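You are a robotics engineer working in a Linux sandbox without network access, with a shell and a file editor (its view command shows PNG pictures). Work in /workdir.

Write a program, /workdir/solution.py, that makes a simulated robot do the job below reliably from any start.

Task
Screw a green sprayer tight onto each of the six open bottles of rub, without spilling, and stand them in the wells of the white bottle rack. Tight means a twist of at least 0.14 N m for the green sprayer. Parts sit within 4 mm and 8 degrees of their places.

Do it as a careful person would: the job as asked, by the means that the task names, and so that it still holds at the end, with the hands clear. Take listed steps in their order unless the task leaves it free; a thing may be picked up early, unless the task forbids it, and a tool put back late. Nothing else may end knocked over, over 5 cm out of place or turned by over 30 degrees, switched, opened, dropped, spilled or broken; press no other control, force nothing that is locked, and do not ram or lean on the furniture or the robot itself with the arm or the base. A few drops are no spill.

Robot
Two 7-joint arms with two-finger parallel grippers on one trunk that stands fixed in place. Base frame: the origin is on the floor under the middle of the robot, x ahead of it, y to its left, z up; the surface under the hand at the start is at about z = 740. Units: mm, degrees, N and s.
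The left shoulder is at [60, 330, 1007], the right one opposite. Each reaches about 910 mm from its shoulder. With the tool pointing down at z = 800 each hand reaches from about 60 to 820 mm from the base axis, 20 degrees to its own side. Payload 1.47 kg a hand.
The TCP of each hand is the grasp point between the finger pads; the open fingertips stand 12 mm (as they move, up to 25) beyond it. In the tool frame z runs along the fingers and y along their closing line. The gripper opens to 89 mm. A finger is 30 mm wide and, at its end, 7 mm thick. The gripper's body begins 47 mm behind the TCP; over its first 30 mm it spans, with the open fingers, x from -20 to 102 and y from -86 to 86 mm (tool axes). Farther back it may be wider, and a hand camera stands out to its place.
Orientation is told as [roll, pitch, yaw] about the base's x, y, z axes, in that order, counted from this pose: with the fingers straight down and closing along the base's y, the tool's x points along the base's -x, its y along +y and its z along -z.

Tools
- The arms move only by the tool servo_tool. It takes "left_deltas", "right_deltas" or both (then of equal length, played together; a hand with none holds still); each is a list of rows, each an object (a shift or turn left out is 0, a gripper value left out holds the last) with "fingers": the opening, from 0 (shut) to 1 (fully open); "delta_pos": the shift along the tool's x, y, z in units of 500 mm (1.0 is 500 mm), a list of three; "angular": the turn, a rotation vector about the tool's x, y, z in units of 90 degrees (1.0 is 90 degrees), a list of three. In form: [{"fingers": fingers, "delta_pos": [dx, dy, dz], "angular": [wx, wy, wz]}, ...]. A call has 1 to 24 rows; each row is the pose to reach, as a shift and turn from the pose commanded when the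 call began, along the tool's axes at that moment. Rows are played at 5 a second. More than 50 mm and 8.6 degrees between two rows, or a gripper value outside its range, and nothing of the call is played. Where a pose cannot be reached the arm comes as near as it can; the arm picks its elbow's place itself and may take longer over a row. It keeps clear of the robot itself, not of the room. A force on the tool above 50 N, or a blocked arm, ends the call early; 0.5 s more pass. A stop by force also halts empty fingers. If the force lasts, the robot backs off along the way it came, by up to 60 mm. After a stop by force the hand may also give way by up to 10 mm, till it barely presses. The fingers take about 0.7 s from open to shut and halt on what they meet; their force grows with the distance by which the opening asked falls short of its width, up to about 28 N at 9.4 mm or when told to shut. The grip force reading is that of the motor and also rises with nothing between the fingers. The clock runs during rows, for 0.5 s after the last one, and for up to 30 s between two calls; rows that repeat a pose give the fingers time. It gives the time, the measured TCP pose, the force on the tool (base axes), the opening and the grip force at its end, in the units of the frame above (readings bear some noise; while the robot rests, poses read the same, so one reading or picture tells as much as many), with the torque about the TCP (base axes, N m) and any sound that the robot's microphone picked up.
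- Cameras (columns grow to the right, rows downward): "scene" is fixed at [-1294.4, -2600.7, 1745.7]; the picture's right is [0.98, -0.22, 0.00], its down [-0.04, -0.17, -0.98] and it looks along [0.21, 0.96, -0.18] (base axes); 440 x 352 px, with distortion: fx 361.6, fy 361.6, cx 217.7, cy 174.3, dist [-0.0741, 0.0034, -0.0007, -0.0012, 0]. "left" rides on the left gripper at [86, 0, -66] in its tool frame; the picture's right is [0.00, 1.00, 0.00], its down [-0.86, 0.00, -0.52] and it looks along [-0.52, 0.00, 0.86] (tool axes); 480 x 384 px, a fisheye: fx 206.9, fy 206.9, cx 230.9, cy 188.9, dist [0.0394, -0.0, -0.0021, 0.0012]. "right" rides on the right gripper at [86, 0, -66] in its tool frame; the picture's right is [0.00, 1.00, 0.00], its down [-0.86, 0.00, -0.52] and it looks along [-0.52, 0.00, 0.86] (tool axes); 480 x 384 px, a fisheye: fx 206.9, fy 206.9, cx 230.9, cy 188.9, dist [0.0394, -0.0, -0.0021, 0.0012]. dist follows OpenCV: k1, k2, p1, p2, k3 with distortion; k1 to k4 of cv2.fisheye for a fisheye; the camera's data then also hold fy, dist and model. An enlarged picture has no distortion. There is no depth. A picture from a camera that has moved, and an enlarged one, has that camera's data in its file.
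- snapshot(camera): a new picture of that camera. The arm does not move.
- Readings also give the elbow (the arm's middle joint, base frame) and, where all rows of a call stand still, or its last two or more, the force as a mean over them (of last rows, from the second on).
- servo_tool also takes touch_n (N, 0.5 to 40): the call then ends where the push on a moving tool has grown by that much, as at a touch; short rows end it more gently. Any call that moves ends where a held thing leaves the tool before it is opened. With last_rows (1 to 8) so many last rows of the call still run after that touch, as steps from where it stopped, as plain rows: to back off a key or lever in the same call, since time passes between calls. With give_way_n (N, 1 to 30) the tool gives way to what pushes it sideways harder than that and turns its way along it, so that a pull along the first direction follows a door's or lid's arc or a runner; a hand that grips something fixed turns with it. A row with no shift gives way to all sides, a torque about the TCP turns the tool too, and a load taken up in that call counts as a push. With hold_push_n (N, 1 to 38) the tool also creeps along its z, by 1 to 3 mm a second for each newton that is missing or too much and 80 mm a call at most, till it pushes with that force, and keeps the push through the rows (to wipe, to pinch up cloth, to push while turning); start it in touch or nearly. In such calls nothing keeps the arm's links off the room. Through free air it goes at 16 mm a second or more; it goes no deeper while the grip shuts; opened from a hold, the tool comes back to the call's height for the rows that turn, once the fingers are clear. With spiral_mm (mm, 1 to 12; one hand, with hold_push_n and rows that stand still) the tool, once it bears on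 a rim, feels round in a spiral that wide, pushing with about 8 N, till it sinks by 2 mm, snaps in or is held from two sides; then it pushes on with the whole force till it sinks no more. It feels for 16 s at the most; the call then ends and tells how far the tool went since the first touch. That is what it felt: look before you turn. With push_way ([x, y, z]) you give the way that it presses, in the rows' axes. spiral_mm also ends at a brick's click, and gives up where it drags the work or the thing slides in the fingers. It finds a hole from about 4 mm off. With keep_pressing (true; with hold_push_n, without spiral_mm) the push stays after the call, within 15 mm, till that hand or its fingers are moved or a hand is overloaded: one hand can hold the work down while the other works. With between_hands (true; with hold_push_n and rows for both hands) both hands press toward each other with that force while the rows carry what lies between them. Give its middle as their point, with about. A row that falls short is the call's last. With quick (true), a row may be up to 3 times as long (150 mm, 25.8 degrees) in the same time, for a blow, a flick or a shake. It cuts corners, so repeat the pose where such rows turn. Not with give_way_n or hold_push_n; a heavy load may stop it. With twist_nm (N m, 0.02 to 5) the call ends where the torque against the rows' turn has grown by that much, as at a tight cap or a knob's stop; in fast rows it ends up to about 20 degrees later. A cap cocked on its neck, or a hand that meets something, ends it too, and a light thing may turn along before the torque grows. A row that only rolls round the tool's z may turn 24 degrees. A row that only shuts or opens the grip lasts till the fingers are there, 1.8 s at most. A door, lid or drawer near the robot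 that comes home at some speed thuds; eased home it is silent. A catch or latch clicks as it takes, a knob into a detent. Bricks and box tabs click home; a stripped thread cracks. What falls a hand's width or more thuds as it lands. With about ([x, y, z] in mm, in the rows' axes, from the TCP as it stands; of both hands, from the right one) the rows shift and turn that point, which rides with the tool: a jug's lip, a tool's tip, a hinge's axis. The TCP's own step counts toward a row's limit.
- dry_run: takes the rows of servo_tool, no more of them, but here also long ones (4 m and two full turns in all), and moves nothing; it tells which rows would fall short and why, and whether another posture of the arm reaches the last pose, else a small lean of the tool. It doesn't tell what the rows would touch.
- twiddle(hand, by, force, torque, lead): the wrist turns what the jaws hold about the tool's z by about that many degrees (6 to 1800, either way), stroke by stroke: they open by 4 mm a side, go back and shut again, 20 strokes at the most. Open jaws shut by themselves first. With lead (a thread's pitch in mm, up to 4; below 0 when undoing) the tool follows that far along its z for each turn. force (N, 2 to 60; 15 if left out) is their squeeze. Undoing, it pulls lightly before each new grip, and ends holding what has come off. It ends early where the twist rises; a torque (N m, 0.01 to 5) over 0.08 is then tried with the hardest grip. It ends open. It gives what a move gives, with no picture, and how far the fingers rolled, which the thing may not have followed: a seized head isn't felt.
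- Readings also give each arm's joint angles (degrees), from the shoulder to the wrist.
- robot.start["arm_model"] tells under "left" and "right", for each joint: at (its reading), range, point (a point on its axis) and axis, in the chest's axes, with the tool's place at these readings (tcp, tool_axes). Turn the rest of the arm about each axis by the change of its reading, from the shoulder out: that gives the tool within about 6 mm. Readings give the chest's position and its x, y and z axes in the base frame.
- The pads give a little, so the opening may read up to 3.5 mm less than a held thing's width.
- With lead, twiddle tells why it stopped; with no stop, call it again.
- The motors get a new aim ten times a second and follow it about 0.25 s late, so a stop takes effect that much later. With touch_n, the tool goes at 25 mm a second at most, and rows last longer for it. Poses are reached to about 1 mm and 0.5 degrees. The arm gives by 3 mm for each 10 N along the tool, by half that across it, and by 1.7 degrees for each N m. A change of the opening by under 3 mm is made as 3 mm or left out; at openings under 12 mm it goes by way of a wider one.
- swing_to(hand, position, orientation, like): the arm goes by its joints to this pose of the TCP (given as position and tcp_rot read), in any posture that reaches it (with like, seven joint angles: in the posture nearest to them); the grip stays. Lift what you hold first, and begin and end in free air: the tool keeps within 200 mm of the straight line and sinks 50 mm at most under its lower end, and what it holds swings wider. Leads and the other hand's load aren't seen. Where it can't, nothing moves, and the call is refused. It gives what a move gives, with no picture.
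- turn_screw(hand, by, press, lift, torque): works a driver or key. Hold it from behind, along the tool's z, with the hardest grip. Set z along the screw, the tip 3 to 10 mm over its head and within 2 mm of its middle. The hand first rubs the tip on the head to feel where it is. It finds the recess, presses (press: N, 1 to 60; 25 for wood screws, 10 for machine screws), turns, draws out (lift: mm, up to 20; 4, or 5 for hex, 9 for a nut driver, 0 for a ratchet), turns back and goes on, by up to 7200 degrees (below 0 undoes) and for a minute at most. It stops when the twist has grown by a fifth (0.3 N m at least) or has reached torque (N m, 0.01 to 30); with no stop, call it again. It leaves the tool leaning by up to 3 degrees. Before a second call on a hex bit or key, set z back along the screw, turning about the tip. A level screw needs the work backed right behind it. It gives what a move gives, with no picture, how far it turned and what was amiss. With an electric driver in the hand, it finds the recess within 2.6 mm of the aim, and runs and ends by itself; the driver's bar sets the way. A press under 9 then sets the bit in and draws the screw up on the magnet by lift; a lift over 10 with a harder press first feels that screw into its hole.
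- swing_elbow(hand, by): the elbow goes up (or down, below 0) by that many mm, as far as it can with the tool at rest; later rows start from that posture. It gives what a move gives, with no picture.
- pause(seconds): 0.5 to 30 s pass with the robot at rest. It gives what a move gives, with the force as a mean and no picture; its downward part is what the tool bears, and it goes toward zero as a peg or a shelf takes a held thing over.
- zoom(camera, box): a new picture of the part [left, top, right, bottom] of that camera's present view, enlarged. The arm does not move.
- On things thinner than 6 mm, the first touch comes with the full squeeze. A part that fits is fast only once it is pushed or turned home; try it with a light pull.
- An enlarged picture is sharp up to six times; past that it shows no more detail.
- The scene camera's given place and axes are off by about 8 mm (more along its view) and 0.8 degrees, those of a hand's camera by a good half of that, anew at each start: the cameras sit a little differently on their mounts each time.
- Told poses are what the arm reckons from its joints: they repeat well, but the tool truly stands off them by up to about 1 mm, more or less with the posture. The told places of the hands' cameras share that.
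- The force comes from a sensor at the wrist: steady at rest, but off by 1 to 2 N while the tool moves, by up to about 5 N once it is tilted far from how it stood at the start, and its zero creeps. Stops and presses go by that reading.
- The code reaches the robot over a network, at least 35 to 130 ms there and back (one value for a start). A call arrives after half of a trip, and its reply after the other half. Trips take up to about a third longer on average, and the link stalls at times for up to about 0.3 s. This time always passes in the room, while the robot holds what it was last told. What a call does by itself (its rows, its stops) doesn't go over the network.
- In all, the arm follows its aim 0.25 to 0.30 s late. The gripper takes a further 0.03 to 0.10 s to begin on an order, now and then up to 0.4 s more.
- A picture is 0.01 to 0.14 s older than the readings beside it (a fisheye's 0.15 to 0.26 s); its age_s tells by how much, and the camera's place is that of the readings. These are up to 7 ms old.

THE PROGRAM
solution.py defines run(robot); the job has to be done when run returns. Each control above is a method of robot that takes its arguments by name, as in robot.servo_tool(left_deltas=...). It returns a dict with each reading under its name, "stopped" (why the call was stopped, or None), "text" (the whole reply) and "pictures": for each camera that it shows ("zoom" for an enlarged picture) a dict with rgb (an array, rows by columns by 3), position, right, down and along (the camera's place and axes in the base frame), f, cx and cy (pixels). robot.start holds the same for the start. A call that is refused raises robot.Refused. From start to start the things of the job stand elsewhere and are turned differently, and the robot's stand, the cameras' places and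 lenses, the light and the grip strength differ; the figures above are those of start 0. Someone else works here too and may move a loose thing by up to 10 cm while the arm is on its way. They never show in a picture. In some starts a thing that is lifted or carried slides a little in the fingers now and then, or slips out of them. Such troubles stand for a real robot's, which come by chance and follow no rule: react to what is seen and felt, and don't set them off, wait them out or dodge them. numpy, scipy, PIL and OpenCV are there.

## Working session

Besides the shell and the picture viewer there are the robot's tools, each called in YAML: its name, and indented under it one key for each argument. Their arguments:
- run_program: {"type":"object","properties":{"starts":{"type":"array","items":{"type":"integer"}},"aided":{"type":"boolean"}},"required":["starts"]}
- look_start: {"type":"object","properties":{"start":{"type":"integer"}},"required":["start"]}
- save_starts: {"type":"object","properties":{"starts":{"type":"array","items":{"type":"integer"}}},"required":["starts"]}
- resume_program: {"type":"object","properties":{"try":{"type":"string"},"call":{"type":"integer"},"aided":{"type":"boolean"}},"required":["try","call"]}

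Start 0 reads:
time: 0.0
left_position: [422.5, 188.8, 1077.4]
left_tcp_rot: [0.0, 0.0, 0.0]
left_ft_force: [0.0, 0.0, 0.0]
left_moment: [0.0, 0.0, 0.0]
left_opening: 88.9
left_grip_force: 0.1
left_joint angles: [58.1, -20.7, -30.3, 116.3, -10.3, 81.9, -149.1]
left_elbow: [50.0, 396.1, 1296.9]
right_position: [380.7, -93.3, 1083.3]
right_tcp_rot: [0.0, 0.0, 0.0]
right_ft_force: [0.0, 0.0, 0.0]
right_moment: [0.0, 0.0, 0.0]
right_opening: 88.9
right_grip_force: 0.0
right_joint angles: [45.9, -15.7, -8.0, 113.9, -2.2, 81.7, -141.5]
right_elbow: [45.1, -356.0, 1303.0]
chest position: [-0.0, -0.1, 1007.0]
chest axes: [[1.0, 0.0, 0.0], [0.0, 1.0, 0.0], [0.0, 0.0, 1.0]]
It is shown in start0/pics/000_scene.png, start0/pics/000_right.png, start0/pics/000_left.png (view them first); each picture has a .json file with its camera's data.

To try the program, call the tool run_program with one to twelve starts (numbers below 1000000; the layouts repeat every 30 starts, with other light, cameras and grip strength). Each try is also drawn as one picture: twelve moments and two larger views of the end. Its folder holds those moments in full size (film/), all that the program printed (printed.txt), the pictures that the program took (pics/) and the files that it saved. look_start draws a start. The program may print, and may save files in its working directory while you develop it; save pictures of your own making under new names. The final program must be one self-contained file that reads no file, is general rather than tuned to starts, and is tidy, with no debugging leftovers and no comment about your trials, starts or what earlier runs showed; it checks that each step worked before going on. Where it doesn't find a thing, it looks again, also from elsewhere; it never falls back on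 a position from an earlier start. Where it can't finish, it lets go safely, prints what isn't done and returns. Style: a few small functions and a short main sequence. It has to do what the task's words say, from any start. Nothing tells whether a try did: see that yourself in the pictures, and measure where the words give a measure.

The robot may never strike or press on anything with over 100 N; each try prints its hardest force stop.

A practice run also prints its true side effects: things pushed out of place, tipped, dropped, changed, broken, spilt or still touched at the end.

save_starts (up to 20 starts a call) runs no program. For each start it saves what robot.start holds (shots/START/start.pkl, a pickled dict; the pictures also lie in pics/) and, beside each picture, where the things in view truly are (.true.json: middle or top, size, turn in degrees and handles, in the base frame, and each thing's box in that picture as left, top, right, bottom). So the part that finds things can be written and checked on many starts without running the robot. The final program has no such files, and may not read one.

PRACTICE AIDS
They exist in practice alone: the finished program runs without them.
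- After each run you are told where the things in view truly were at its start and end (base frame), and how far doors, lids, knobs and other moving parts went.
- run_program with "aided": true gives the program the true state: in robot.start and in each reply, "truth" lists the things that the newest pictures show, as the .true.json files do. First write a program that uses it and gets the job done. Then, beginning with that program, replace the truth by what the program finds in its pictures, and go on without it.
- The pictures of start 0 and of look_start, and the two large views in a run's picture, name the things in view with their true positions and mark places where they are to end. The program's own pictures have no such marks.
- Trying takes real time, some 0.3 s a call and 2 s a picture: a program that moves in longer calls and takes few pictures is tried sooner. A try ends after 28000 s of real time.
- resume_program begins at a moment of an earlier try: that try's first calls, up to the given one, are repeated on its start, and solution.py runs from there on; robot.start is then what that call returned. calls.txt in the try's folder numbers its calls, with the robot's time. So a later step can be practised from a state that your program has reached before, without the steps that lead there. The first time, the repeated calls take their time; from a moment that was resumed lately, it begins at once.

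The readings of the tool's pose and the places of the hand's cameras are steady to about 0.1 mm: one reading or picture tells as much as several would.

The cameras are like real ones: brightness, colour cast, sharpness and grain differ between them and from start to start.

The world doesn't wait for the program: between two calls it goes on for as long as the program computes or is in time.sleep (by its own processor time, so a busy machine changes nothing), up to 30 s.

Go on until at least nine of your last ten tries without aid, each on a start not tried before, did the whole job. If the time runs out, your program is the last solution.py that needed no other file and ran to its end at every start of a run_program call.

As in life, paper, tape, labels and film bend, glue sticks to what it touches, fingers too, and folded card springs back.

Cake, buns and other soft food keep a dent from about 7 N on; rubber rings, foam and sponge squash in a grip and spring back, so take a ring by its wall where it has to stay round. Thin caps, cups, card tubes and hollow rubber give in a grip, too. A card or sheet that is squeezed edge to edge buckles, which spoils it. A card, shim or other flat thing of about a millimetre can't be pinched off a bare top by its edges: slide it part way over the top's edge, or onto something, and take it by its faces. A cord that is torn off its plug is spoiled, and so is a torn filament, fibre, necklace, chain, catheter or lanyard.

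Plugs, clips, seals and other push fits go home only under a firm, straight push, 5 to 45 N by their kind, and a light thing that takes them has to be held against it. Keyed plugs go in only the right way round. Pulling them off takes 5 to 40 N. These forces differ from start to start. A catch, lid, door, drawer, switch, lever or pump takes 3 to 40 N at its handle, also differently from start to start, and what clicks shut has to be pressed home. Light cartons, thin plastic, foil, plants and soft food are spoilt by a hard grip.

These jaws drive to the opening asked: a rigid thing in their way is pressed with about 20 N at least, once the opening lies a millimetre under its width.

```bash
cd /workdir; ls -laR . | head -50; cat start0/pics/*.json; nproc; free -g; python3 -c "import cv2, scipy, numpy; print(cv2.__version__, scipy.__version__, numpy.__version__)"
```

```text
.:
total 16
drwxr-xr-x  4 agent agent 4096 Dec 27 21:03 .
drwxr-xr-x 22 root  root  4096 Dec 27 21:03 ..
drwxr-xr-x  2 agent agent 4096 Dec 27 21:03 pics
drwxr-xr-x  3 agent agent 4096 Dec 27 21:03 start0

./pics:
total 8
drwxr-xr-x 2 agent agent 4096 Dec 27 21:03 .
drwxr-xr-x 4 agent agent 4096 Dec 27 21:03 ..

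./start0:
total 12
drwxr-xr-x 3 agent agent 4096 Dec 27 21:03 .
drwxr-xr-x 4 agent agent 4096 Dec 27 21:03 ..
drwxr-xr-x 2 agent agent 4096 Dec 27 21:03 pics

./start0/pics:
total 804
drwxr-xr-x 2 agent agent   4096 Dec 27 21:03 .
drwxr-xr-x 3 agent agent   4096 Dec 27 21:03 ..
-rw-r--r-- 1 agent agent    269 Jan  1  1970 000_left.json
-rw-r--r-- 1 agent agent 300825 Jan  1  1970 000_left.png
-rw-r--r-- 1 agent agent    269 Jan  1  1970 000_right.json
-rw-r--r-- 1 agent agent 266433 Jan  1  1970 000_right.png
-rw-r--r-- 1 agent agent    280 Jan  1  1970 000_scene.json
-rw-r--r-- 1 agent agent 227474 Jan  1  1970 000_scene.png
{"position": [336.6, 189.4, 1143.7], "right": [-0.0001, 1.0, -0.0008], "down": [0.8565, 0.0005, 0.5162], "along": [0.5162, -0.0006, -0.8565], "f": 206.9, "cx": 230.9, "cy": 188.9, "fy": 206.9, "dist": [0.0394, -0.0, -0.0021, 0.0012], "model": "fisheye", "age_s": 0.218}{"position": [293.3, -92.7, 1149.1], "right": [0.0007, 1.0, -0.0009], "down": [0.8559, -0.0001, 0.5171], "along": [0.5171, -0.0011, -0.8559], "f": 206.9, "cx": 230.9, "cy": 188.9, "fy": 206.9, "dist": [0.0394, -0.0, -0.0021, 0.0012], "model": "fisheye", "age_s": 0.216}{"position": [-1294.4, -2600.7, 1745.7], "right": [0.9763, -0.2165, 0.0], "down": [-0.0383, -0.1725, -0.9843], "along": [0.2131, 0.9609, -0.1767], "f": 361.6, "cx": 217.7, "cy": 174.3, "fy": 361.6, "dist": [-0.0741, 0.0034, -0.0007, -0.0012, 0], "model": "radial", "age_s": 0.044}2
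               total        used        free      shared  buff/cache   available
Mem:               3           0           3           0           0           3
Swap:              0           0           0
4.12.0 1.16.1 2.3.5
```

View /workdir/start0/pics/000_scene.png

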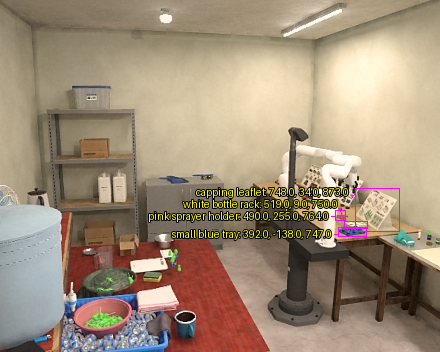

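View /workdir/start0/pics/000_right.png

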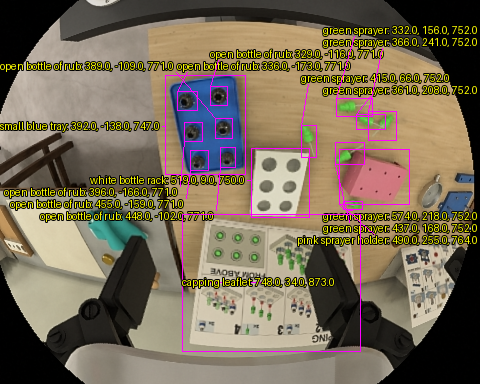

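View /workdir/start0/pics/000_left.png

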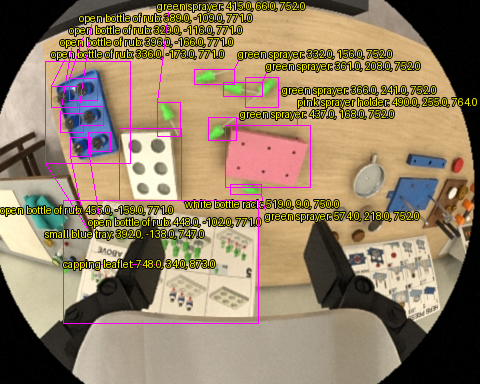

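save_starts:
  starts: [0,1,2,3,4,5,6,7,8,9,10,11,12,13,14,15,16,17,18,19]

```text
shots/0: start.pkl, pics/000_scene.true.json, pics/000_right.true.json, pics/000_left.true.json
shots/1: start.pkl, pics/000_scene.true.json, pics/000_right.true.json, pics/000_left.true.json
shots/2: start.pkl, pics/000_scene.true.json, pics/000_right.true.json, pics/000_left.true.json
shots/3: start.pkl, pics/000_scene.true.json, pics/000_right.true.json, pics/000_left.true.json
shots/4: start.pkl, pics/000_scene.true.json, pics/000_right.true.json, pics/000_left.true.json
shots/5: start.pkl, pics/000_scene.true.json, pics/000_right.true.json, pics/000_left.true.json
shots/6: start.pkl, pics/000_scene.true.json, pics/000_right.true.json, pics/000_left.true.json
shots/7: start.pkl, pics/000_scene.true.json, pics/000_right.true.json, pics/000_left.true.json
shots/8: start.pkl, pics/000_scene.true.json, pics/000_right.true.json, pics/000_left.true.json
shots/9: start.pkl, pics/000_scene.true.json, pics/000_right.true.json, pics/000_left.true.json
shots/10: start.pkl, pics/000_scene.true.json, pics/000_right.true.json, pics/000_left.true.json
shots/11: start.pkl, pics/000_scene.true.json, pics/000_right.true.json, pics/000_left.true.json
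shots/12: start.pkl, pics/000_scene.true.json, pics/000_right.true.json, pics/000_left.true.json
shots/13: start.pkl, pics/000_scene.true.json, pics/000_right.true.json, pics/000_left.true.json
shots/14: start.pkl, pics/000_scene.true.json, pics/000_right.true.json, pics/000_left.true.json
shots/15: start.pkl, pics/000_scene.true.json, pics/000_right.true.json, pics/000_left.true.json
shots/16: start.pkl, pics/000_scene.true.json, pics/000_right.true.json, pics/000_left.true.json
shots/17: start.pkl, pics/000_scene.true.json, pics/000_right.true.json, pics/000_left.true.json
shots/18: start.pkl, pics/000_scene.true.json, pics/000_right.true.json, pics/000_left.true.json
shots/19: start.pkl, pics/000_scene.true.json, pics/000_right.true.json, pics/000_left.true.json
```

save_starts:
  starts: [20,21,22,23,24,25,26,27,28,29]

```text
shots/20: start.pkl, pics/000_scene.true.json, pics/000_right.true.json, pics/000_left.true.json
shots/21: start.pkl, pics/000_scene.true.json, pics/000_right.true.json, pics/000_left.true.json
shots/22: start.pkl, pics/000_scene.true.json, pics/000_right.true.json, pics/000_left.true.json
shots/23: start.pkl, pics/000_scene.true.json, pics/000_right.true.json, pics/000_left.true.json
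shots/24: start.pkl, pics/000_scene.true.json, pics/000_right.true.json, pics/000_left.true.json
shots/25: start.pkl, pics/000_scene.true.json, pics/000_right.true.json, pics/000_left.true.json
shots/26: start.pkl, pics/000_scene.true.json, pics/000_right.true.json, pics/000_left.true.json
shots/27: start.pkl, pics/000_scene.true.json, pics/000_right.true.json, pics/000_left.true.json
shots/28: start.pkl, pics/000_scene.true.json, pics/000_right.true.json, pics/000_left.true.json
shots/29: start.pkl, pics/000_scene.true.json, pics/000_right.true.json, pics/000_left.true.json
```

```bash
cd /workdir; ls shots/0 shots/0/pics; cat shots/0/pics/000_right.true.json; python3 -c "
import pickle
d=pickle.load(open('shots/0/start.pkl','rb'))
for k,v in d.items():
    if k=='pictures':
        for c,p in v.items(): print(c,{a:(b if a!='rgb' else b.shape) for a,b in p.items()})
    else: print(k,':',v)
"
```

```text
shots/0:
pics
start.pkl

shots/0/pics:
000_left.json
000_left.png
000_left.true.json
000_right.json
000_right.png
000_right.true.json
000_scene.json
000_scene.png
000_scene.true.json
{"time_s": 0.0, "things": [{"name": "white bottle rack", "centre": [519.0, 9.0, 750.0], "size": [162.0, 110.0, 21.0], "yaw": 179.0, "tilt": 0, "foot_top_z": [740.0, 761.0], "box": [251, 148, 309, 217]}, {"name": "open bottle of rub", "centre": [336.0, -173.0, 771.0], "size": [30.0, 30.0, 54.0], "yaw": -36.0, "tilt": 0, "foot_top_z": [744.0, 798.0], "box": [177, 91, 197, 110]}, {"name": "open bottle of rub", "centre": [396.0, -166.0, 771.0], "size": [30.0, 30.0, 54.0], "yaw": 11.0, "tilt": 0, "foot_top_z": [744.0, 798.0], "box": [184, 122, 202, 141]}, {"name": "open bottle of rub", "centre": [455.0, -159.0, 771.0], "size": [30.0, 30.0, 54.0], "yaw": 58.0, "tilt": 0, "foot_top_z": [744.0, 798.0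], "box": [190, 150, 208, 170]}, {"name": "open bottle of rub", "centre": [329.0, -116.0, 771.0], "size": [30.0, 30.0, 54.0], "yaw": 105.0, "tilt": 0, "foot_top_z": [744.0, 798.0], "box": [210, 86, 227, 105]}, {"name": "open bottle of rub", "centre": [389.0, -109.0, 771.0], "size": [30.0, 30.0, 54.0], "yaw": 152.0, "tilt": 0, "foot_top_z": [744.0, 798.0], "box": [215, 118, 232, 138]}, {"name": "open bottle of rub", "centre": [448.0, -102.0, 771.0], "size": [30.0, 30.0, 54.0], "yaw": -161.0, "tilt": 0, "foot_top_z": [744.0, 798.0], "box": [220, 147, 235, 167]}, {"name": "green sprayer", "centre": [361.0, 208.0, 752.0], "size": [20.0, 20.0, 72.0], "yaw": -143.0, "tilt": 97, "foot_top_z": [736.0, 768.0], "box": [356, 114, 385, 129]}, {"name": "green sprayer", "centre": [415.0, 66.0, 752.0], "size": [20.0, 20.0, 72.0], "yaw": 146.0, "tilt": 97, "foot_top_z": [735.0, 768.0], "box": [301, 125, 316, 157]}, {"name": "green sprayer", "centre": [366.0, 241.0, 752.0], "size": [20.0, 20.0, 72.0], "yaw": -146.0, "tilt": 97, "foot_top_z": [733.0, 771.0], "box": [368, 111, 396, 140]}, {"name": "green sprayer", "centre": [574.0, 218.0, 752.0], "size": [20.0, 20.0, 72.0], "yaw": 92.0, "tilt": 97, "foot_top_z": [737.0, 767.0], "box": [343, 201, 362, 209]}, {"name": "green sprayer", "centre": [332.0, 156.0, 752.0], "size": [20.0, 20.0, 72.0], "yaw": -133.0, "tilt": 97, "foot_top_z": [735.0, 768.0], "box": [336, 98, 372, 116]}, {"name": "green sprayer", "centre": [437.0, 168.0, 752.0], "size": [20.0, 20.0, 72.0], "yaw": -62.0, "tilt": 97, "foot_top_z": [737.0, 767.0], "box": [335, 142, 364, 164]}, {"name": "pink sprayer holder", "centre": [490.0, 255.0, 764.0], "size": [148.0, 94.0, 48.0], "yaw": -99.0, "tilt": 0, "foot_top_z": [740.0, 788.0], "box": [339, 149, 409, 204]}, {"name": "small blue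 tray", "centre": [392.0, -138.0, 747.0], "size": [125.0, 190.0, 14.0], "yaw": -83.0, "tilt": 0, "foot_top_z": [740.0, 754.0], "box": [165, 75, 245, 174]}, {"name": "capping leaflet", "centre": [748.0, 34.0, 873.0], "size": [420.0, 193.0, 265.0], "yaw": -100.0, "tilt": 0, "foot_top_z": [740.0, 1005.0], "box": [182, 214, 360, 351]}]}stopped : None
text : time: 0.0
left_position: [422.5, 188.8, 1077.4]
left_tcp_rot: [0.0, 0.0, 0.0]
left_ft_force: [0.0, 0.0, 0.0]
left_moment: [0.0, 0.0, 0.0]
left_opening: 88.9
left_grip_force: 0.1
left_joint angles: [58.1, -20.7, -30.3, 116.3, -10.3, 81.9, -149.1]
left_elbow: [50.0, 396.1, 1296.9]
right_position: [380.7, -93.3, 1083.3]
right_tcp_rot: [0.0, 0.0, 0.0]
right_ft_force: [0.0, 0.0, 0.0]
right_moment: [0.0, 0.0, 0.0]
right_opening: 88.9
right_grip_force: 0.0
right_joint angles: [45.9, -15.7, -8.0, 113.9, -2.2, 81.7, -141.5]
right_elbow: [45.1, -356.0, 1303.0]
chest position: [-0.0, -0.1, 1007.0]
chest axes: [[1.0, 0.0, 0.0], [0.0, 1.0, 0.0], [0.0, 0.0, 1.0]]
time : 0.0
left_position : [422.5, 188.8, 1077.4]
left_tcp_rot : [0.0, 0.0, 0.0]
left_ft_force : [0.0, 0.0, 0.0]
left_moment : [0.0, 0.0, 0.0]
left_opening : 88.9
left_grip_force : 0.1
left_joint angles : [58.1, -20.7, -30.3, 116.3, -10.3, 81.9, -149.1]
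left_elbow : [50.0, 396.1, 1296.9]
right_position : [380.7, -93.3, 1083.3]
right_tcp_rot : [0.0, 0.0, 0.0]
right_ft_force : [0.0, 0.0, 0.0]
right_moment : [0.0, 0.0, 0.0]
right_opening : 88.9
right_grip_force : 0.0
right_joint angles : [45.9, -15.7, -8.0, 113.9, -2.2, 81.7, -141.5]
right_elbow : [45.1, -356.0, 1303.0]
chest position : [-0.0, -0.1, 1007.0]
chest axes : [[1.0, 0.0, 0.0], [0.0, 1.0, 0.0], [0.0, 0.0, 1.0]]
scene {'position': array([-1294.4, -2600.7,  1745.7]), 'right': array([ 0.9763, -0.2165,  0.    ]), 'down': array([-0.0383, -0.1725, -0.9843]), 'along': array([ 0.2131,  0.9609, -0.1767]), 'f': 361.6, 'cx': 217.7, 'cy': 174.3, 'fy': 361.6, 'dist': array([-0.0741,  0.0034, -0.0007, -0.0012,  0.    ]), 'model': 'radial', 'age_s': 0.044, 'rgb': (352, 440, 3)}
right {'position': array([ 293.3,  -92.7, 1149.1]), 'right': array([ 7.e-04,  1.e+00, -9.e-04]), 'down': array([ 8.559e-01, -1.000e-04,  5.171e-01]), 'along': array([ 0.5171, -0.0011, -0.8559]), 'f': 206.9, 'cx': 230.9, 'cy': 188.9, 'fy': 206.9, 'dist': array([ 0.0394, -0.    , -0.0021,  0.0012]), 'model': 'fisheye', 'age_s': 0.216, 'rgb': (384, 480, 3)}
left {'position': array([ 336.6,  189.4, 1143.7]), 'right': array([-1.e-04,  1.e+00, -8.e-04]), 'down': array([8.565e-01, 5.000e-04, 5.162e-01]), 'along': array([ 5.162e-01, -6.000e-04, -8.565e-01]), 'f': 206.9, 'cx': 230.9, 'cy': 188.9, 'fy': 206.9, 'dist': array([ 0.0394, -0.    , -0.0021,  0.0012]), 'model': 'fisheye', 'age_s': 0.218, 'rgb': (384, 480, 3)}
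arm_model : {'left': {'at': [58.06, -20.65, -30.25, 116.3, -10.31, 81.9, -149.11], 'range': [[-175.0, 175.0], [-116.0, 118.0], [-175.0, 175.0], [-3.0, 181.0], [-175.0, 175.0], [-95.0, 178.0], [-175.0, 175.0]], 'point': [[60.0, 330.0, 0.0], [60.0, 330.0, 0.0], [5.3, 417.7, 274.2], [50.2, 395.7, 290.2], [357.5, 227.9, 317.2], [357.5, 227.9, 317.2], [422.7, 188.9, 220.2]], 'axis': [[0.0, 0.0, -1.0], [0.8486, 0.5291, 0.0], [0.1866, -0.2993, -0.9357], [0.4836, 0.8571, -0.1777], [-0.8494, 0.5085, 0.1414], [0.5136, 0.858, -0.0006], [0.0007, 0.0003, 1.0]], 'slides': [False, False, False, False, False, False, False], 'tcp': [422.5, 188.8, 70.4], 'tool_axes': [[-1.0, 0.0002, 0.0007], [0.0002, 1.0, -0.0003], [-0.0007, -0.0003, -1.0]]}, 'right': {'at': [45.87, -15.67, -8.0, 113.85, -2.19, 81.67, -141.49], 'range': [[-175.0, 175.0], [-116.0, 118.0], [-175.0, 175.0], [-3.0, 181.0], [-175.0, 175.0], [-95.0, 178.0], [-175.0, 175.0]], 'point': [[60.0, -330.0, 0.0], [60.0, -330.0, 0.0], [4.9, -386.8, 282.1], [45.0, -356.0, 296.2], [320.9, -140.5, 323.2], [320.9, -140.5, 323.2], [380.4, -93.2, 226.2]], 'axis': [[0.0, 0.0, 1.0], [-0.7177, 0.6963, 0.0], [-0.1881, -0.1939, 0.9628], [-0.6174, 0.7857, 0.0376], [0.7747, 0.6156, -0.1447], [-0.6222, 0.7829, -0.0003], [0.0003, -0.0001, -1.0]], 'slides': [False, False, False, False, False, False, False], 'tcp': [380.5, -93.2, 76.4], 'tool_axes': [[-1.0, 0.0007, -0.0003], [0.0007, 1.0, -0.0001], [0.0003, -0.0001, -1.0]]}}
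```

```bash
cd /workdir; cat > summ.py <<'E'
import json,pickle,numpy as np
for s in range(30):
    d=pickle.load(open(f'shots/{s}/start.pkl','rb'))
    things={}
    for c in ['left','right','scene']:
        for t in json.load(open(f'shots/{s}/pics/000_{c}.true.json'))['things']:
            things[(t['name'],tuple(t['centre']))]=t
    print('==',s,d['left_position'],d['right_position'],d['left_tcp_rot'],d['chest position'])
    names={}
    for k,t in things.items(): names.setdefault(t['name'],[]).append(t)
    for n,l in names.items():
        print('  ',n,l[0]['size'],l[0]['foot_top_z'],[(*map(int,t['centre']),int(t['yaw']))+((t['tilt'],) if t['tilt'] else ()) for t in l])
E
python3 summ.py
```

```text
== 0 [422.5, 188.8, 1077.4] [380.7, -93.3, 1083.3] [0.0, 0.0, 0.0] [-0.0, -0.1, 1007.0]
   white bottle rack [162.0, 110.0, 21.0] [740.0, 761.0] [(519, 9, 750, 179)]
   open bottle of rub [30.0, 30.0, 54.0] [744.0, 798.0] [(336, -173, 771, -36), (396, -166, 771, 11), (455, -159, 771, 58), (329, -116, 771, 105), (389, -109, 771, 152), (448, -102, 771, -161)]
   green sprayer [20.0, 20.0, 72.0] [736.0, 768.0] [(361, 208, 752, -143, 97), (415, 66, 752, 146, 97), (366, 241, 752, -146, 97), (574, 218, 752, 92, 97), (332, 156, 752, -133, 97), (437, 168, 752, -62, 97)]
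   pink sprayer holder [148.0, 94.0, 48.0] [740.0, 788.0] [(490, 255, 764, -99)]
   small blue tray [125.0, 190.0, 14.0] [740.0, 754.0] [(392, -138, 747, -83)]
   capping leaflet [420.0, 193.0, 265.0] [740.0, 1005.0] [(748, 34, 873, -100)]
== 1 [431.2, 167.7, 1074.9] [459.1, -212.6, 997.0] [0.0, 0.0, 0.1] [-0.2, 0.0, 1007.0]
   white bottle rack [162.0, 110.0, 21.0] [740.0, 761.0] [(474, 54, 750, 1)]
   open bottle of rub [30.0, 30.0, 54.0] [744.0, 798.0] [(533, -238, 771, -44), (593, -239, 771, 3), (653, -240, 771, 50), (535, -180, 771, 97), (595, -181, 771, 144), (655, -182, 771, -169)]
   green sprayer [20.0, 20.0, 72.0] [735.0, 768.0] [(752, 61, 752, 96, 97), (625, 7, 752, -100, 97), (534, 291, 752, -11, 97), (698, 65, 752, -59, 97), (525, 212, 752, -140, 97), (573, -66, 752, -135, 97)]
   small blue tray [125.0, 190.0, 14.0] [740.0, 754.0] [(594, -210, 747, -91)]
   pink sprayer holder [148.0, 94.0, 48.0] [740.0, 788.0] [(655, 195, 764, -90)]
== 2 [439.7, 145.0, 1030.5] [405.1, -224.3, 1067.5] [-0.1, 0.0, 0.1] [-0.1, 0.0, 1007.1]
   white bottle rack [162.0, 110.0, 21.0] [740.0, 761.0] [(515, -28, 750, 17)]
   open bottle of rub [30.0, 30.0, 54.0] [744.0, 798.0] [(466, -296, 771, -38), (526, -291, 771, 9), (585, -286, 771, 56), (461, -238, 771, 103), (521, -233, 771, 150), (581, -228, 771, -163)]
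   green sprayer [20.0, 20.0, 72.0] [735.0, 768.0] [(563, 161, 752, -91, 97), (671, 272, 752, 130, 97), (532, 250, 752, -126, 97), (688, 25, 752, -65, 97), (493, 105, 752, -152, 97), (595, -176, 752, 86, 97)]
   pink sprayer holder [148.0, 94.0, 48.0] [740.0, 788.0] [(651, 151, 764, -94)]
   small blue tray [125.0, 190.0, 14.0] [740.0, 754.0] [(523, -262, 747, -85)]
== 3 [490.2, 212.2, 983.3] [398.1, -235.3, 1073.7] [0.0, 0.0, 0.1] [-0.1, -0.0, 1006.9]
   white bottle rack [162.0, 110.0, 21.0] [740.0, 761.0] [(530, 43, 750, -89)]
   open bottle of rub [30.0, 30.0, 54.0] [744.0, 798.0] [(441, -167, 771, -46), (501, -170, 771, 1), (561, -173, 771, 48), (444, -109, 771, 95), (504, -112, 771, 142), (564, -115, 771, -171)]
   green sprayer [20.0, 20.0, 72.0] [734.0, 770.0] [(472, 274, 752, 102, 97), (423, 139, 752, 163, 97), (434, 2, 752, 51, 97), (663, 329, 752, 74, 97), (564, 362, 752, -139, 97), (646, 48, 752, 31, 97)]
   pink sprayer holder [148.0, 94.0, 48.0] [740.0, 788.0] [(555, 245, 764, -90)]
   small blue tray [125.0, 190.0, 14.0] [740.0, 754.0] [(502, -141, 747, -93)]
   capping leaflet [420.0, 193.0, 265.0] [740.0, 1005.0] [(784, 24, 873, -82)]
== 4 [436.0, 155.0, 1023.3] [412.2, -210.3, 1050.4] [0.0, 0.0, 0.0] [0.1, 0.0, 1007.1]
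   white bottle rack [162.0, 110.0, 21.0] [740.0, 761.0] [(517, 54, 750, -93)]
   open bottle of rub [30.0, 30.0, 54.0] [744.0, 798.0] [(453, -173, 771, -42), (513, -172, 771, 5), (573, -171, 771, 52), (452, -115, 771, 99), (512, -114, 771, 146), (572, -113, 771, -167)]
   green sprayer [20.0, 20.0, 72.0] [735.0, 768.0] [(413, 230, 752, -23, 97), (384, 102, 752, 71, 97), (587, 63, 758, 6, 108), (457, 268, 752, 90, 97), (418, 267, 752, 145, 97), (377, 25, 752, 167, 97)]
   pink sprayer holder [148.0, 94.0, 48.0] [740.0, 788.0] [(555, 245, 764, -90)]
   small blue tray [125.0, 190.0, 14.0] [740.0, 754.0] [(512, -143, 747, -89)]
   capping leaflet [420.0, 193.0, 265.0] [740.0, 1005.0] [(786, 31, 873, -87)]
== 5 [551.1, 343.6, 1015.2] [446.0, -123.2, 1023.2] [0.0, 0.0, 0.0] [-0.1, -0.1, 1006.8]
   white bottle rack [162.0, 110.0, 21.0] [740.0, 761.0] [(377, 107, 750, -179)]
   open bottle of rub [30.0, 30.0, 54.0] [744.0, 798.0] [(447, -143, 771, -35), (507, -135, 771, 12), (566, -127, 771, 59), (439, -86, 771, 106), (499, -77, 771, 153), (558, -69, 771, -160)]
   green sprayer [20.0, 20.0, 72.0] [737.0, 768.0] [(639, 67, 752, -67, 97), (642, 419, 752, -153, 97), (410, 205, 752, -65, 97), (534, 14, 752, -172, 97), (513, 443, 752, -164, 97), (482, 279, 752, 41, 97)]
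   pink sprayer holder [148.0, 94.0, 48.0] [740.0, 788.0] [(568, 303, 764, -91)]
   small blue tray [125.0, 190.0, 14.0] [740.0, 754.0] [(503, -106, 747, -82)]
   steel ram [45.0, 45.0, 30.0] [740.0, 769.0] [(710, 535, 755, -90)]
== 6 [475.1, 244.4, 983.8] [372.6, -119.9, 1075.0] [0.0, -0.1, 0.1] [0.0, 0.1, 1007.0]
   white bottle rack [162.0, 110.0, 21.0] [740.0, 761.0] [(394, 158, 750, -86)]
   open bottle of rub [30.0, 30.0, 54.0] [744.0, 798.0] [(463, -149, 771, -39), (523, -145, 771, 8), (582, -140, 771, 55), (459, -91, 771, 102), (518, -87, 771, 149), (578, -82, 771, -164)]
   green sprayer [20.0, 20.0, 72.0] [737.0, 767.0] [(627, 54, 752, 122, 97), (358, 24, 752, -143, 97), (400, 6, 752, -95, 97), (445, 295, 752, 162, 97), (537, -21, 752, 18, 97), (483, 363, 752, 20, 97)]
   pink sprayer holder [148.0, 94.0, 48.0] [740.0, 788.0] [(555, 245, 764, -90)]
   small blue tray [125.0, 190.0, 14.0] [740.0, 754.0] [(521, -116, 747, -86)]
   capping leaflet [420.0, 193.0, 265.0] [740.0, 1005.0] [(800, 106, 873, -99)]
== 7 [429.6, 172.0, 1025.5] [505.9, -276.2, 981.4] [0.0, 0.0, 0.1] [0.0, -0.0, 1006.9]
   white bottle rack [162.0, 110.0, 21.0] [740.0, 761.0] [(486, 11, 750, -86)]
   open bottle of rub [30.0, 30.0, 54.0] [744.0, 798.0] [(397, -213, 771, -35), (456, -205, 771, 12), (515, -196, 771, 59), (388, -156, 771, 106), (447, -147, 771, 153), (507, -139, 771, -160)]
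   green sprayer [20.0, 20.0, 72.0] [736.0, 768.0] [(387, 54, 752, 17, 97), (354, -33, 752, 146, 97), (608, 307, 752, -153, 97), (320, 62, 752, 169, 97), (375, 177, 752, -59, 97), (293, -78, 752, -147, 97)]
   pink sprayer holder [148.0, 94.0, 48.0] [740.0, 788.0] [(505, 195, 764, -90)]
   small blue tray [125.0, 190.0, 14.0] [740.0, 754.0] [(452, -176, 747, -82)]Traceback (most recent call last):
  File "/workdir/summ.py", line 12, in <module>
    print('  ',n,l[0]['size'],l[0]['foot_top_z'],[(*map(int,t['centre']),int(t['yaw']))+((t['tilt'],) if t['tilt'] else ()) for t in l])
                 ~~~~^^^^^^^^
KeyError: 'size'
```

```bash
cd /workdir; sed -i "s/l\[0\]\['size'\],l\[0\]\['foot_top_z'\]/l[0].get('size'),l[0].get('foot_top_z')/; s/int(t\['yaw'\])/int(t.get('yaw',0))/; s/if t\['tilt'\]/if t.get('tilt')/" summ.py; python3 summ.py | sed -n '50,$p'
```

```text
   open bottle of rub [30.0, 30.0, 54.0] [744.0, 798.0] [(397, -213, 771, -35), (456, -205, 771, 12), (515, -196, 771, 59), (388, -156, 771, 106), (447, -147, 771, 153), (507, -139, 771, -160)]
   green sprayer [20.0, 20.0, 72.0] [736.0, 768.0] [(387, 54, 752, 17, 97), (354, -33, 752, 146, 97), (608, 307, 752, -153, 97), (320, 62, 752, 169, 97), (375, 177, 752, -59, 97), (293, -78, 752, -147, 97)]
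   pink sprayer holder [148.0, 94.0, 48.0] [740.0, 788.0] [(505, 195, 764, -90)]
   small blue tray [125.0, 190.0, 14.0] [740.0, 754.0] [(452, -176, 747, -82)]
   teal face cloth None None [(658, -475, 765, 0)]
== 8 [354.9, 165.3, 1091.8] [476.1, -269.4, 990.2] [0.0, 0.1, 0.0] [0.1, 0.1, 1007.0]
   white bottle rack [162.0, 110.0, 21.0] [740.0, 761.0] [(351, 145, 750, -126)]
   open bottle of rub [30.0, 30.0, 54.0] [744.0, 798.0] [(321, -233, 771, -22), (377, -212, 771, 25), (433, -191, 771, 72), (300, -179, 771, 119), (356, -158, 771, 166), (412, -137, 771, -147)]
   green sprayer [20.0, 20.0, 72.0] [736.0, 768.0] [(530, 53, 752, -173, 97), (432, 309, 752, 105, 97), (552, -27, 752, -126, 97), (466, 55, 752, -10, 97), (398, -11, 752, -69, 97), (586, -95, 752, 62, 97)]
   small blue tray [125.0, 190.0, 14.0] [740.0, 754.0] [(366, -185, 747, -69)]
   pink sprayer holder [148.0, 94.0, 48.0] [740.0, 788.0] [(505, 195, 764, -90)]
   teal face cloth None None [(658, -475, 765, 0)]
== 9 [434.0, 245.4, 1001.8] [455.2, -86.0, 986.7] [0.0, 0.0, 0.1] [-0.0, -0.0, 1007.0]
   white bottle rack [162.0, 110.0, 21.0] [740.0, 761.0] [(585, 94, 750, -79)]
   open bottle of rub [30.0, 30.0, 54.0] [744.0, 798.0] [(500, -137, 771, -35), (560, -128, 771, 12), (619, -120, 771, 59), (492, -80, 771, 106), (551, -71, 771, 153), (611, -62, 771, -160)]
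   green sprayer [20.0, 20.0, 72.0] [737.0, 767.0] [(704, 409, 752, -165, 97), (459, 195, 752, 168, 97), (523, 418, 752, 137, 97), (558, 249, 752, -133, 97), (679, 130, 752, -153, 97), (405, 78, 752, 105, 97)]
   small blue tray [125.0, 190.0, 14.0] [740.0, 754.0] [(555, -100, 747, -82)]
   pink sprayer holder [148.0, 94.0, 48.0] [740.0, 788.0] [(618, 281, 764, -82)]
== 10 [493.3, 446.1, 1055.7] [461.0, -47.3, 1009.9] [0.0, -0.1, 0.0] [-0.2, 0.0, 1007.1]
   white bottle rack [162.0, 110.0, 21.0] [740.0, 761.0] [(421, 142, 750, -21)]
   open bottle of rub [30.0, 30.0, 54.0] [744.0, 798.0] [(401, -55, 771, -52), (461, -64, 771, -5), (520, -73, 771, 42), (410, 3, 771, 89), (470, -7, 771, 136), (529, -16, 771, -177)]
   green sprayer [20.0, 20.0, 72.0] [735.0, 768.0] [(456, 304, 752, 79, 97), (637, 126, 752, 1, 97), (574, 139, 752, 84, 97), (708, 472, 752, -63, 97), (538, 91, 752, 102, 97), (585, 480, 752, -131, 97)]
   small blue tray [125.0, 190.0, 14.0] [740.0, 754.0] [(465, -35, 747, -99)]
   pink sprayer holder [148.0, 94.0, 48.0] [740.0, 788.0] [(605, 345, 764, -90)]
   drip pan [98.0, 119.0, 20.0] [740.0, 760.0] [(639, 635, 750, -90)]
== 11 [451.1, 105.8, 1043.0] [439.3, -278.1, 1006.7] [-0.1, 0.0, 0.2] [0.0, -0.0, 1007.0]
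   white bottle rack [162.0, 110.0, 21.0] [740.0, 761.0] [(491, -12, 750, -98)]
   open bottle of rub [30.0, 30.0, 54.0] [744.0, 798.0] [(360, -230, 771, -41), (420, -227, 771, 6), (480, -225, 771, 53), (358, -172, 771, 100), (418, -169, 771, 147), (478, -167, 771, -166)]
   green sprayer [20.0, 20.0, 72.0] [737.0, 768.0] [(623, 278, 752, 168, 97), (308, 0, 752, 98, 97), (319, 122, 752, -79, 97), (551, 172, 752, -174, 97), (371, -44, 752, -167, 97), (316, 35, 752, 148, 97)]
   small blue tray [125.0, 190.0, 14.0] [740.0, 754.0] [(419, -198, 747, -88)]
   pink sprayer holder [148.0, 94.0, 48.0] [740.0, 788.0] [(473, 188, 764, -87)]
   capping leaflet [420.0, 193.0, 265.0] [740.0, 1005.0] [(686, 3, 873, -87)]
== 12 [461.8, 202.4, 1074.2] [403.9, -226.4, 1047.4] [0.0, 0.0, 0.1] [0.0, -0.1, 1007.1]
   white bottle rack [162.0, 110.0, 21.0] [740.0, 761.0] [(487, 34, 750, -89)]
   open bottle of rub [30.0, 30.0, 54.0] [744.0, 798.0] [(374, -175, 771, -39), (434, -171, 771, 8), (494, -167, 771, 55), (370, -117, 771, 102), (430, -113, 771, 149), (490, -109, 771, -164)]
   green sprayer [20.0, 20.0, 72.0] [735.0, 768.0] [(384, 266, 752, 64, 97), (352, -8, 752, 171, 97), (386, 57, 752, 166, 97), (470, 400, 752, 146, 97), (382, 85, 752, 165, 97), (578, 46, 752, -50, 97)]
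   pink sprayer holder [148.0, 94.0, 48.0] [740.0, 788.0] [(505, 245, 764, -90)]
   small blue tray [125.0, 190.0, 14.0] [740.0, 754.0] [(432, -142, 747, -86)]
   capping leaflet [420.0, 193.0, 265.0] [740.0, 1005.0] [(715, -1, 873, -92)]
== 13 [436.8, 153.3, 1036.1] [423.7, -185.8, 1069.2] [0.0, 0.1, 0.2] [0.0, 0.1, 1006.9]
   white bottle rack [162.0, 110.0, 21.0] [740.0, 761.0] [(490, 0, 750, -90)]
   open bottle of rub [30.0, 30.0, 54.0] [744.0, 798.0] [(437, -240, 771, -36), (497, -233, 771, 11), (557, -226, 771, 58), (431, -182, 771, 105), (490, -175, 771, 152), (550, -168, 771, -161)]
   green sprayer [20.0, 20.0, 72.0] [733.0, 771.0] [(429, 194, 752, -76, 97), (649, 112, 752, -131, 97), (525, 273, 752, -161, 97), (581, 41, 752, 169, 97), (464, 266, 752, 26, 97), (400, -28, 752, -13, 97)]
   pink sprayer holder [148.0, 94.0, 48.0] [740.0, 788.0] [(581, 180, 764, -98)]
   small blue tray [125.0, 190.0, 14.0] [740.0, 754.0] [(494, -204, 747, -83)]
   capping leaflet [420.0, 193.0, 265.0] [740.0, 1005.0] [(756, -41, 873, -98)]
== 14 [403.1, 227.9, 1060.9] [379.9, -93.7, 1066.4] [0.0, -0.1, 0.0] [0.1, -0.0, 1007.1]
   white bottle rack [162.0, 110.0, 21.0] [740.0, 761.0] [(490, 155, 750, -89)]
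   open bottle of rub [30.0, 30.0, 54.0] [744.0, 798.0] [(293, -41, 771, -42), (353, -41, 771, 5), (413, -40, 771, 52), (292, 17, 771, 99), (352, 17, 771, 146), (412, 18, 771, -167)]
   green sprayer [20.0, 20.0, 72.0] [737.0, 767.0] [(572, 289, 752, 49, 97), (415, 224, 752, 62, 97), (361, 175, 752, -157, 97), (551, 471, 752, 116, 97), (313, 188, 752, -130, 97), (560, 24, 752, -129, 97)]
   pink sprayer holder [148.0, 94.0, 48.0] [740.0, 788.0] [(505, 345, 764, -90)]
   small blue tray [125.0, 190.0, 14.0] [740.0, 754.0] [(353, -12, 747, -89)]
   capping leaflet [420.0, 193.0, 265.0] [740.0, 1005.0] [(736, 103, 873, -84)]
== 15 [441.8, 136.2, 1050.7] [423.4, -187.2, 1031.6] [0.0, 0.0, -0.1] [0.1, -0.1, 1007.0]
   white bottle rack [162.0, 110.0, 21.0] [740.0, 761.0] [(530, -19, 750, -95)]
   open bottle of rub [30.0, 30.0, 54.0] [744.0, 798.0] [(351, -217, 771, -54), (410, -228, 771, -7), (469, -239, 771, 40), (362, -160, 771, 87), (421, -171, 771, 134), (480, -182, 771, -179)]
   green sprayer [20.0, 20.0, 72.0] [736.0, 768.0] [(483, 186, 752, -79, 97), (626, 304, 752, 110, 97), (458, 97, 752, -157, 97), (417, 24, 752, -156, 97), (439, 121, 752, 95, 97), (445, 248, 752, 123, 97)]
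   small blue tray [125.0, 190.0, 14.0] [740.0, 754.0] [(415, -200, 747, -101)]
   pink sprayer holder [148.0, 94.0, 48.0] [740.0, 788.0] [(572, 181, 764, -96)]
   capping leaflet [420.0, 193.0, 265.0] [740.0, 1005.0] [(797, 8, 873, -100)]
== 16 [434.3, 159.3, 1040.7] [422.1, -188.1, 1032.1] [0.0, -0.1, 0.0] [0.1, 0.1, 1007.1]
   white bottle rack [162.0, 110.0, 21.0] [740.0, 761.0] [(534, -15, 750, -94)]
   open bottle of rub [30.0, 30.0, 54.0] [744.0, 798.0] [(393, -239, 771, -39), (453, -235, 771, 8), (513, -231, 771, 55), (389, -181, 771, 102), (449, -177, 771, 149), (509, -173, 771, -164)]
   green sprayer [20.0, 20.0, 72.0] [735.0, 768.0] [(475, 263, 752, 172, 97), (626, 141, 752, -18, 97), (401, 138, 752, -99, 97), (447, 183, 752, 143, 97), (636, 322, 752, 163, 97), (374, -10, 752, 59, 97)]
   small blue tray [125.0, 190.0, 14.0] [740.0, 754.0] [(451, -206, 747, -86)]
   pink sprayer holder [148.0, 94.0, 48.0] [740.0, 788.0] [(555, 195, 764, -90)]
   capping leaflet [420.0, 193.0, 265.0] [740.0, 1005.0] [(791, 89, 873, -92)]
== 17 [427.5, 383.9, 1016.7] [462.5, -20.4, 1079.8] [0.0, 0.1, 0.0] [-0.1, -0.0, 1007.0]
   white bottle rack [162.0, 110.0, 21.0] [740.0, 761.0] [(554, 132, 750, -14)]
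   open bottle of rub [30.0, 30.0, 54.0] [744.0, 798.0] [(451, -79, 771, -38), (511, -74, 771, 9), (570, -69, 771, 56), (446, -22, 771, 103), (506, -17, 771, 150), (566, -12, 771, -163)]
   green sprayer [20.0, 20.0, 72.0] [737.0, 767.0] [(479, 321, 752, -15, 97), (562, 419, 752, -161, 97), (471, 228, 752, -125, 97), (421, 196, 752, -142, 97), (522, 380, 752, -62, 97)]
   pink sprayer holder [148.0, 94.0, 48.0] [740.0, 788.0] [(639, 324, 764, -91)]
   small blue tray [125.0, 190.0, 14.0] [740.0, 754.0] [(508, -45, 747, -85)]
   drip pan [98.0, 119.0, 20.0] [740.0, 760.0] [(639, 635, 750, -90)]
== 18 [459.1, 53.9, 1020.7] [363.0, -286.9, 1086.2] [0.1, 0.0, 0.0] [0.2, -0.1, 1007.1]
   white bottle rack [162.0, 110.0, 21.0] [740.0, 761.0] [(437, -60, 750, -96)]
   open bottle of rub [30.0, 30.0, 54.0] [744.0, 798.0] [(399, -266, 771, -52), (458, -275, 771, -5), (517, -284, 771, 42), (407, -209, 771, 89), (467, -218, 771, 136), (526, -227, 771, -177)]
   green sprayer [20.0, 20.0, 72.0] [734.0, 770.0] [(647, -95, 752, -142, 97), (438, 86, 752, 137, 97), (597, -241, 752, -72, 97), (674, 212, 752, -36, 97), (438, 152, 752, 136, 97), (467, 262, 752, -94, 97)]
   pink sprayer holder [148.0, 94.0, 48.0] [740.0, 788.0] [(555, 145, 764, -90)]
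   small blue tray [125.0, 190.0, 14.0] [740.0, 754.0] [(462, -247, 747, -99)]
   capping leaflet [420.0, 193.0, 265.0] [740.0, 1005.0] [(781, -81, 873, -97)]
== 19 [414.4, 206.5, 1091.1] [566.6, -210.4, 983.1] [0.1, 0.1, 0.0] [-0.0, 0.0, 1006.9]
   white bottle rack [162.0, 110.0, 21.0] [740.0, 761.0] [(527, 17, 750, 14)]
   open bottle of rub [30.0, 30.0, 54.0] [744.0, 798.0] [(576, -187, 771, -43), (636, -187, 771, 4), (696, -187, 771, 51), (576, -129, 771, 98), (636, -129, 771, 145), (696, -129, 771, -168)]
   green sprayer [20.0, 20.0, 72.0] [735.0, 768.0] [(501, 144, 752, 171, 97), (682, 25, 752, 8, 97), (541, 291, 752, -119, 97), (686, 130, 752, -101, 97), (524, 178, 752, 61, 97), (564, 358, 752, -80, 97)]
   small blue tray [125.0, 190.0, 14.0] [740.0, 754.0] [(636, -158, 747, -90)]
   teal face cloth None None [(808, -425, 765, 0)]
   pink sprayer holder [148.0, 94.0, 48.0] [740.0, 788.0] [(661, 236, 764, -93)]
== 20 [430.2, 171.0, 1059.0] [442.3, -137.0, 995.8] [0.0, 0.1, 0.1] [0.0, -0.0, 1007.1]
   white bottle rack [162.0, 110.0, 21.0] [740.0, 761.0] [(370, 17, 750, 178)]
   open bottle of rub [30.0, 30.0, 54.0] [744.0, 798.0] [(507, -172, 771, -57), (566, -187, 771, -10), (624, -201, 771, 37), (521, -116, 771, 84), (579, -130, 771, 131), (638, -144, 771, 178)]
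   green sprayer [20.0, 20.0, 72.0] [733.0, 771.0] [(453, 148, 752, -103, 97), (430, 208, 752, 103, 97), (620, 32, 752, 65, 97), (624, 222, 752, 53, 97), (540, -41, 752, -32, 97), (544, 281, 752, -179, 97)]
   small blue tray [125.0, 190.0, 14.0] [740.0, 754.0] [(573, -158, 747, -104)]
   pink sprayer holder [148.0, 94.0, 48.0] [740.0, 788.0] [(555, 145, 764, -90)]
   capping leaflet [420.0, 193.0, 265.0] [740.0, 1005.0] [(805, -65, 873, -90)]
== 21 [435.4, 156.7, 1017.5] [417.9, -264.9, 1060.9] [0.0, 0.0, 0.0] [0.0, 0.1, 1007.0]
   white bottle rack [162.0, 110.0, 21.0] [740.0, 761.0] [(399, -41, 750, 4)]
   open bottle of rub [30.0, 30.0, 54.0] [744.0, 798.0] [(412, -218, 771, -41), (472, -216, 771, 6), (532, -213, 771, 53), (409, -160, 771, 100), (469, -158, 771, 147), (529, -155, 771, -166)]
   green sprayer [20.0, 20.0, 72.0] [735.0, 768.0] [(525, -37, 752, -70, 97), (577, 157, 752, 176, 97), (528, 87, 752, -107, 97), (369, 55, 752, -137, 97), (616, 274, 752, -28, 97), (413, 78, 752, -99, 97)]
   pink sprayer holder [148.0, 94.0, 48.0] [740.0, 788.0] [(505, 195, 764, -90)]
   small blue tray [125.0, 190.0, 14.0] [740.0, 754.0] [(471, -187, 747, -88)]
   capping leaflet [420.0, 193.0, 265.0] [740.0, 1005.0] [(718, -36, 873, -88)]
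== 22 [419.4, 195.9, 1059.0] [401.6, -230.7, 1090.8] [0.0, 0.0, 0.0] [0.1, 0.1, 1007.1]
   white bottle rack [162.0, 110.0, 21.0] [740.0, 761.0] [(627, 2, 750, -67)]
   open bottle of rub [30.0, 30.0, 54.0] [744.0, 798.0] [(417, -226, 771, -48), (476, -232, 771, -1), (536, -238, 771, 46), (422, -169, 771, 93), (482, -174, 771, 140), (542, -180, 771, -173)]
   green sprayer [20.0, 20.0, 72.0] [734.0, 770.0] [(493, -38, 752, 131, 97), (480, 156, 752, 71, 97), (660, 308, 752, -51, 97), (480, 96, 752, -139, 97), (481, 233, 752, -61, 97), (405, -26, 752, -169, 97)]
   pink sprayer holder [148.0, 94.0, 48.0] [740.0, 788.0] [(605, 195, 764, -90)]
   small blue tray [125.0, 190.0, 14.0] [740.0, 754.0] [(479, -203, 747, -95)]
== 23 [357.5, 159.9, 1091.0] [377.2, -105.4, 1067.0] [0.0, 0.0, 0.0] [0.1, -0.1, 1007.0]
   white bottle rack [162.0, 110.0, 21.0] [740.0, 761.0] [(633, 113, 750, -7)]
   open bottle of rub [30.0, 30.0, 54.0] [744.0, 798.0] [(449, -108, 771, -54), (508, -120, 771, -7), (567, -131, 771, 40), (460, -51, 771, 87), (519, -63, 771, 134), (578, -74, 771, -179)]
   green sprayer [20.0, 20.0, 72.0] [735.0, 768.0] [(521, 299, 752, -4, 97), (732, -22, 752, -73, 97), (637, 18, 752, -12, 97), (552, 250, 752, 22, 97), (476, 53, 752, 6, 97), (576, 399, 752, -116, 97)]
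   small blue tray [125.0, 190.0, 14.0] [740.0, 754.0] [(513, -91, 747, -101)]
== 24 [455.3, 301.4, 1003.1] [434.4, -160.3, 1028.4] [0.0, -0.1, 0.0] [-0.1, -0.0, 1007.0]
   white bottle rack [162.0, 110.0, 21.0] [740.0, 761.0] [(517, 65, 750, 170)]
   open bottle of rub [30.0, 30.0, 54.0] [744.0, 798.0] [(389, -120, 771, -40), (449, -117, 771, 7), (509, -113, 771, 54), (386, -63, 771, 101), (446, -59, 771, 148), (506, -55, 771, -165)]
   green sprayer [20.0, 20.0, 72.0] [735.0, 768.0] [(447, 440, 752, -153, 97), (511, 404, 752, 78, 97), (389, 185, 752, 70, 97), (433, 283, 752, -132, 97), (586, 312, 752, 24, 97), (344, 134, 752, -98, 97)]
   pink sprayer holder [148.0, 94.0, 48.0] [740.0, 788.0] [(505, 295, 764, -90)]
   small blue tray [125.0, 190.0, 14.0] [740.0, 754.0] [(448, -88, 747, -87)]
   drip pan [98.0, 119.0, 20.0] [740.0, 760.0] [(539, 585, 750, -90)]
== 25 [401.0, 232.6, 1065.2] [438.6, -147.8, 989.2] [0.2, 0.0, -0.4] [-0.3, -0.1, 1007.0]
   white bottle rack [162.0, 110.0, 21.0] [740.0, 761.0] [(628, 39, 750, -92)]
   open bottle of rub [30.0, 30.0, 54.0] [744.0, 798.0] [(486, -169, 771, -48), (546, -174, 771, -1), (606, -179, 771, 46), (491, -111, 771, 93), (551, -116, 771, 140), (611, -121, 771, -173)]
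   green sprayer [20.0, 20.0, 72.0] [734.0, 770.0] [(520, 143, 752, -26, 97), (721, 52, 752, -180, 97), (521, 80, 752, 149, 97), (462, -34, 752, 14, 97), (724, 323, 752, 165, 97)]
   small blue tray [125.0, 190.0, 14.0] [740.0, 754.0] [(548, -145, 747, -95)]
   pink sprayer holder [148.0, 94.0, 48.0] [740.0, 788.0] [(650, 233, 764, -92)]
== 26 [373.0, 273.9, 1070.0] [462.5, -20.2, 1063.3] [0.0, 0.0, 0.0] [0.0, -0.1, 1007.1]
   white bottle rack [162.0, 110.0, 21.0] [740.0, 761.0] [(517, 144, 750, -92)]
   open bottle of rub [30.0, 30.0, 54.0] [744.0, 798.0] [(407, -93, 771, -37), (467, -86, 771, 10), (527, -80, 771, 57), (401, -35, 771, 104), (461, -29, 771, 151), (520, -22, 771, -162)]
   green sprayer [20.0, 20.0, 72.0] [734.0, 770.0] [(582, 290, 752, -10, 97), (386, 110, 752, 64, 97), (577, 440, 752, 132, 97), (387, 362, 752, 165, 97), (394, 60, 752, 43, 97), (354, 165, 752, -168, 97)]
   small blue tray [125.0, 190.0, 14.0] [740.0, 754.0] [(464, -57, 747, -84)]
   pink sprayer holder [148.0, 94.0, 48.0] [740.0, 788.0] [(505, 345, 764, -90)]
   capping leaflet [420.0, 193.0, 265.0] [740.0, 1005.0] [(747, 176, 873, -83)]
== 27 [427.5, 178.3, 1081.6] [418.2, -197.9, 1060.8] [-0.1, 0.0, 0.2] [0.0, 0.1, 1007.0]
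   white bottle rack [162.0, 110.0, 21.0] [740.0, 761.0] [(550, 87, 750, -144)]
   open bottle of rub [30.0, 30.0, 54.0] [744.0, 798.0] [(517, -131, 771, -46), (577, -135, 771, 1), (637, -138, 771, 48), (520, -73, 771, 95), (580, -77, 771, 142), (640, -80, 771, -171)]
   green sprayer [20.0, 20.0, 72.0] [736.0, 768.0] [(694, 445, 752, -143, 97), (750, 389, 752, 137, 97), (594, 249, 752, -63, 97), (633, 402, 752, 161, 97), (663, 35, 752, -135, 97)]
   small blue tray [125.0, 190.0, 14.0] [740.0, 754.0] [(579, -106, 747, -93)]
   pink sprayer holder [148.0, 94.0, 48.0] [740.0, 788.0] [(655, 295, 764, -90)]
== 28 [417.4, 313.2, 1031.5] [380.8, -89.3, 1075.4] [0.0, 0.0, 0.0] [-0.0, 0.1, 1007.1]
   white bottle rack [162.0, 110.0, 21.0] [740.0, 761.0] [(439, 224, 750, -3)]
   open bottle of rub [30.0, 30.0, 54.0] [744.0, 798.0] [(496, -120, 771, -52), (555, -130, 771, -5), (614, -140, 771, 42), (505, -63, 771, 89), (565, -73, 771, 136), (624, -83, 771, -177)]
   green sprayer [20.0, 20.0, 72.0] [735.0, 768.0] [(546, 55, 752, -90, 97), (692, 116, 752, 171, 97), (570, 448, 752, 119, 97), (657, 113, 752, 162, 97), (719, 50, 752, 65, 97), (595, 188, 752, 103, 97)]
   pink sprayer holder [148.0, 94.0, 48.0] [740.0, 788.0] [(605, 295, 764, -90)]
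   small blue tray [125.0, 190.0, 14.0] [740.0, 754.0] [(560, -102, 747, -99)]
== 29 [371.9, 122.2, 1075.6] [442.7, -135.9, 982.3] [0.0, 0.0, -0.1] [0.2, 0.2, 1007.1]
   white bottle rack [162.0, 110.0, 21.0] [740.0, 761.0] [(531, 4, 750, -101)]
   open bottle of rub [30.0, 30.0, 54.0] [744.0, 798.0] [(346, -213, 771, -38), (406, -208, 771, 9), (466, -203, 771, 56), (341, -155, 771, 103), (401, -150, 771, 150), (461, -145, 771, -163)]
   green sprayer [20.0, 20.0, 72.0] [737.0, 768.0] [(605, 264, 752, -152, 97), (594, 322, 752, -146, 97), (404, 30, 752, -173, 97), (413, 252, 752, -87, 97), (286, -47, 752, 67, 97), (509, 319, 752, -65, 97)]
   small blue tray [125.0, 190.0, 14.0] [740.0, 754.0] [(404, -179, 747, -85)]
   pink sprayer holder [148.0, 94.0, 48.0] [740.0, 788.0] [(505, 195, 764, -90)]
   capping leaflet [420.0, 193.0, 265.0] [740.0, 1005.0] [(728, 3, 873, -88)]
```

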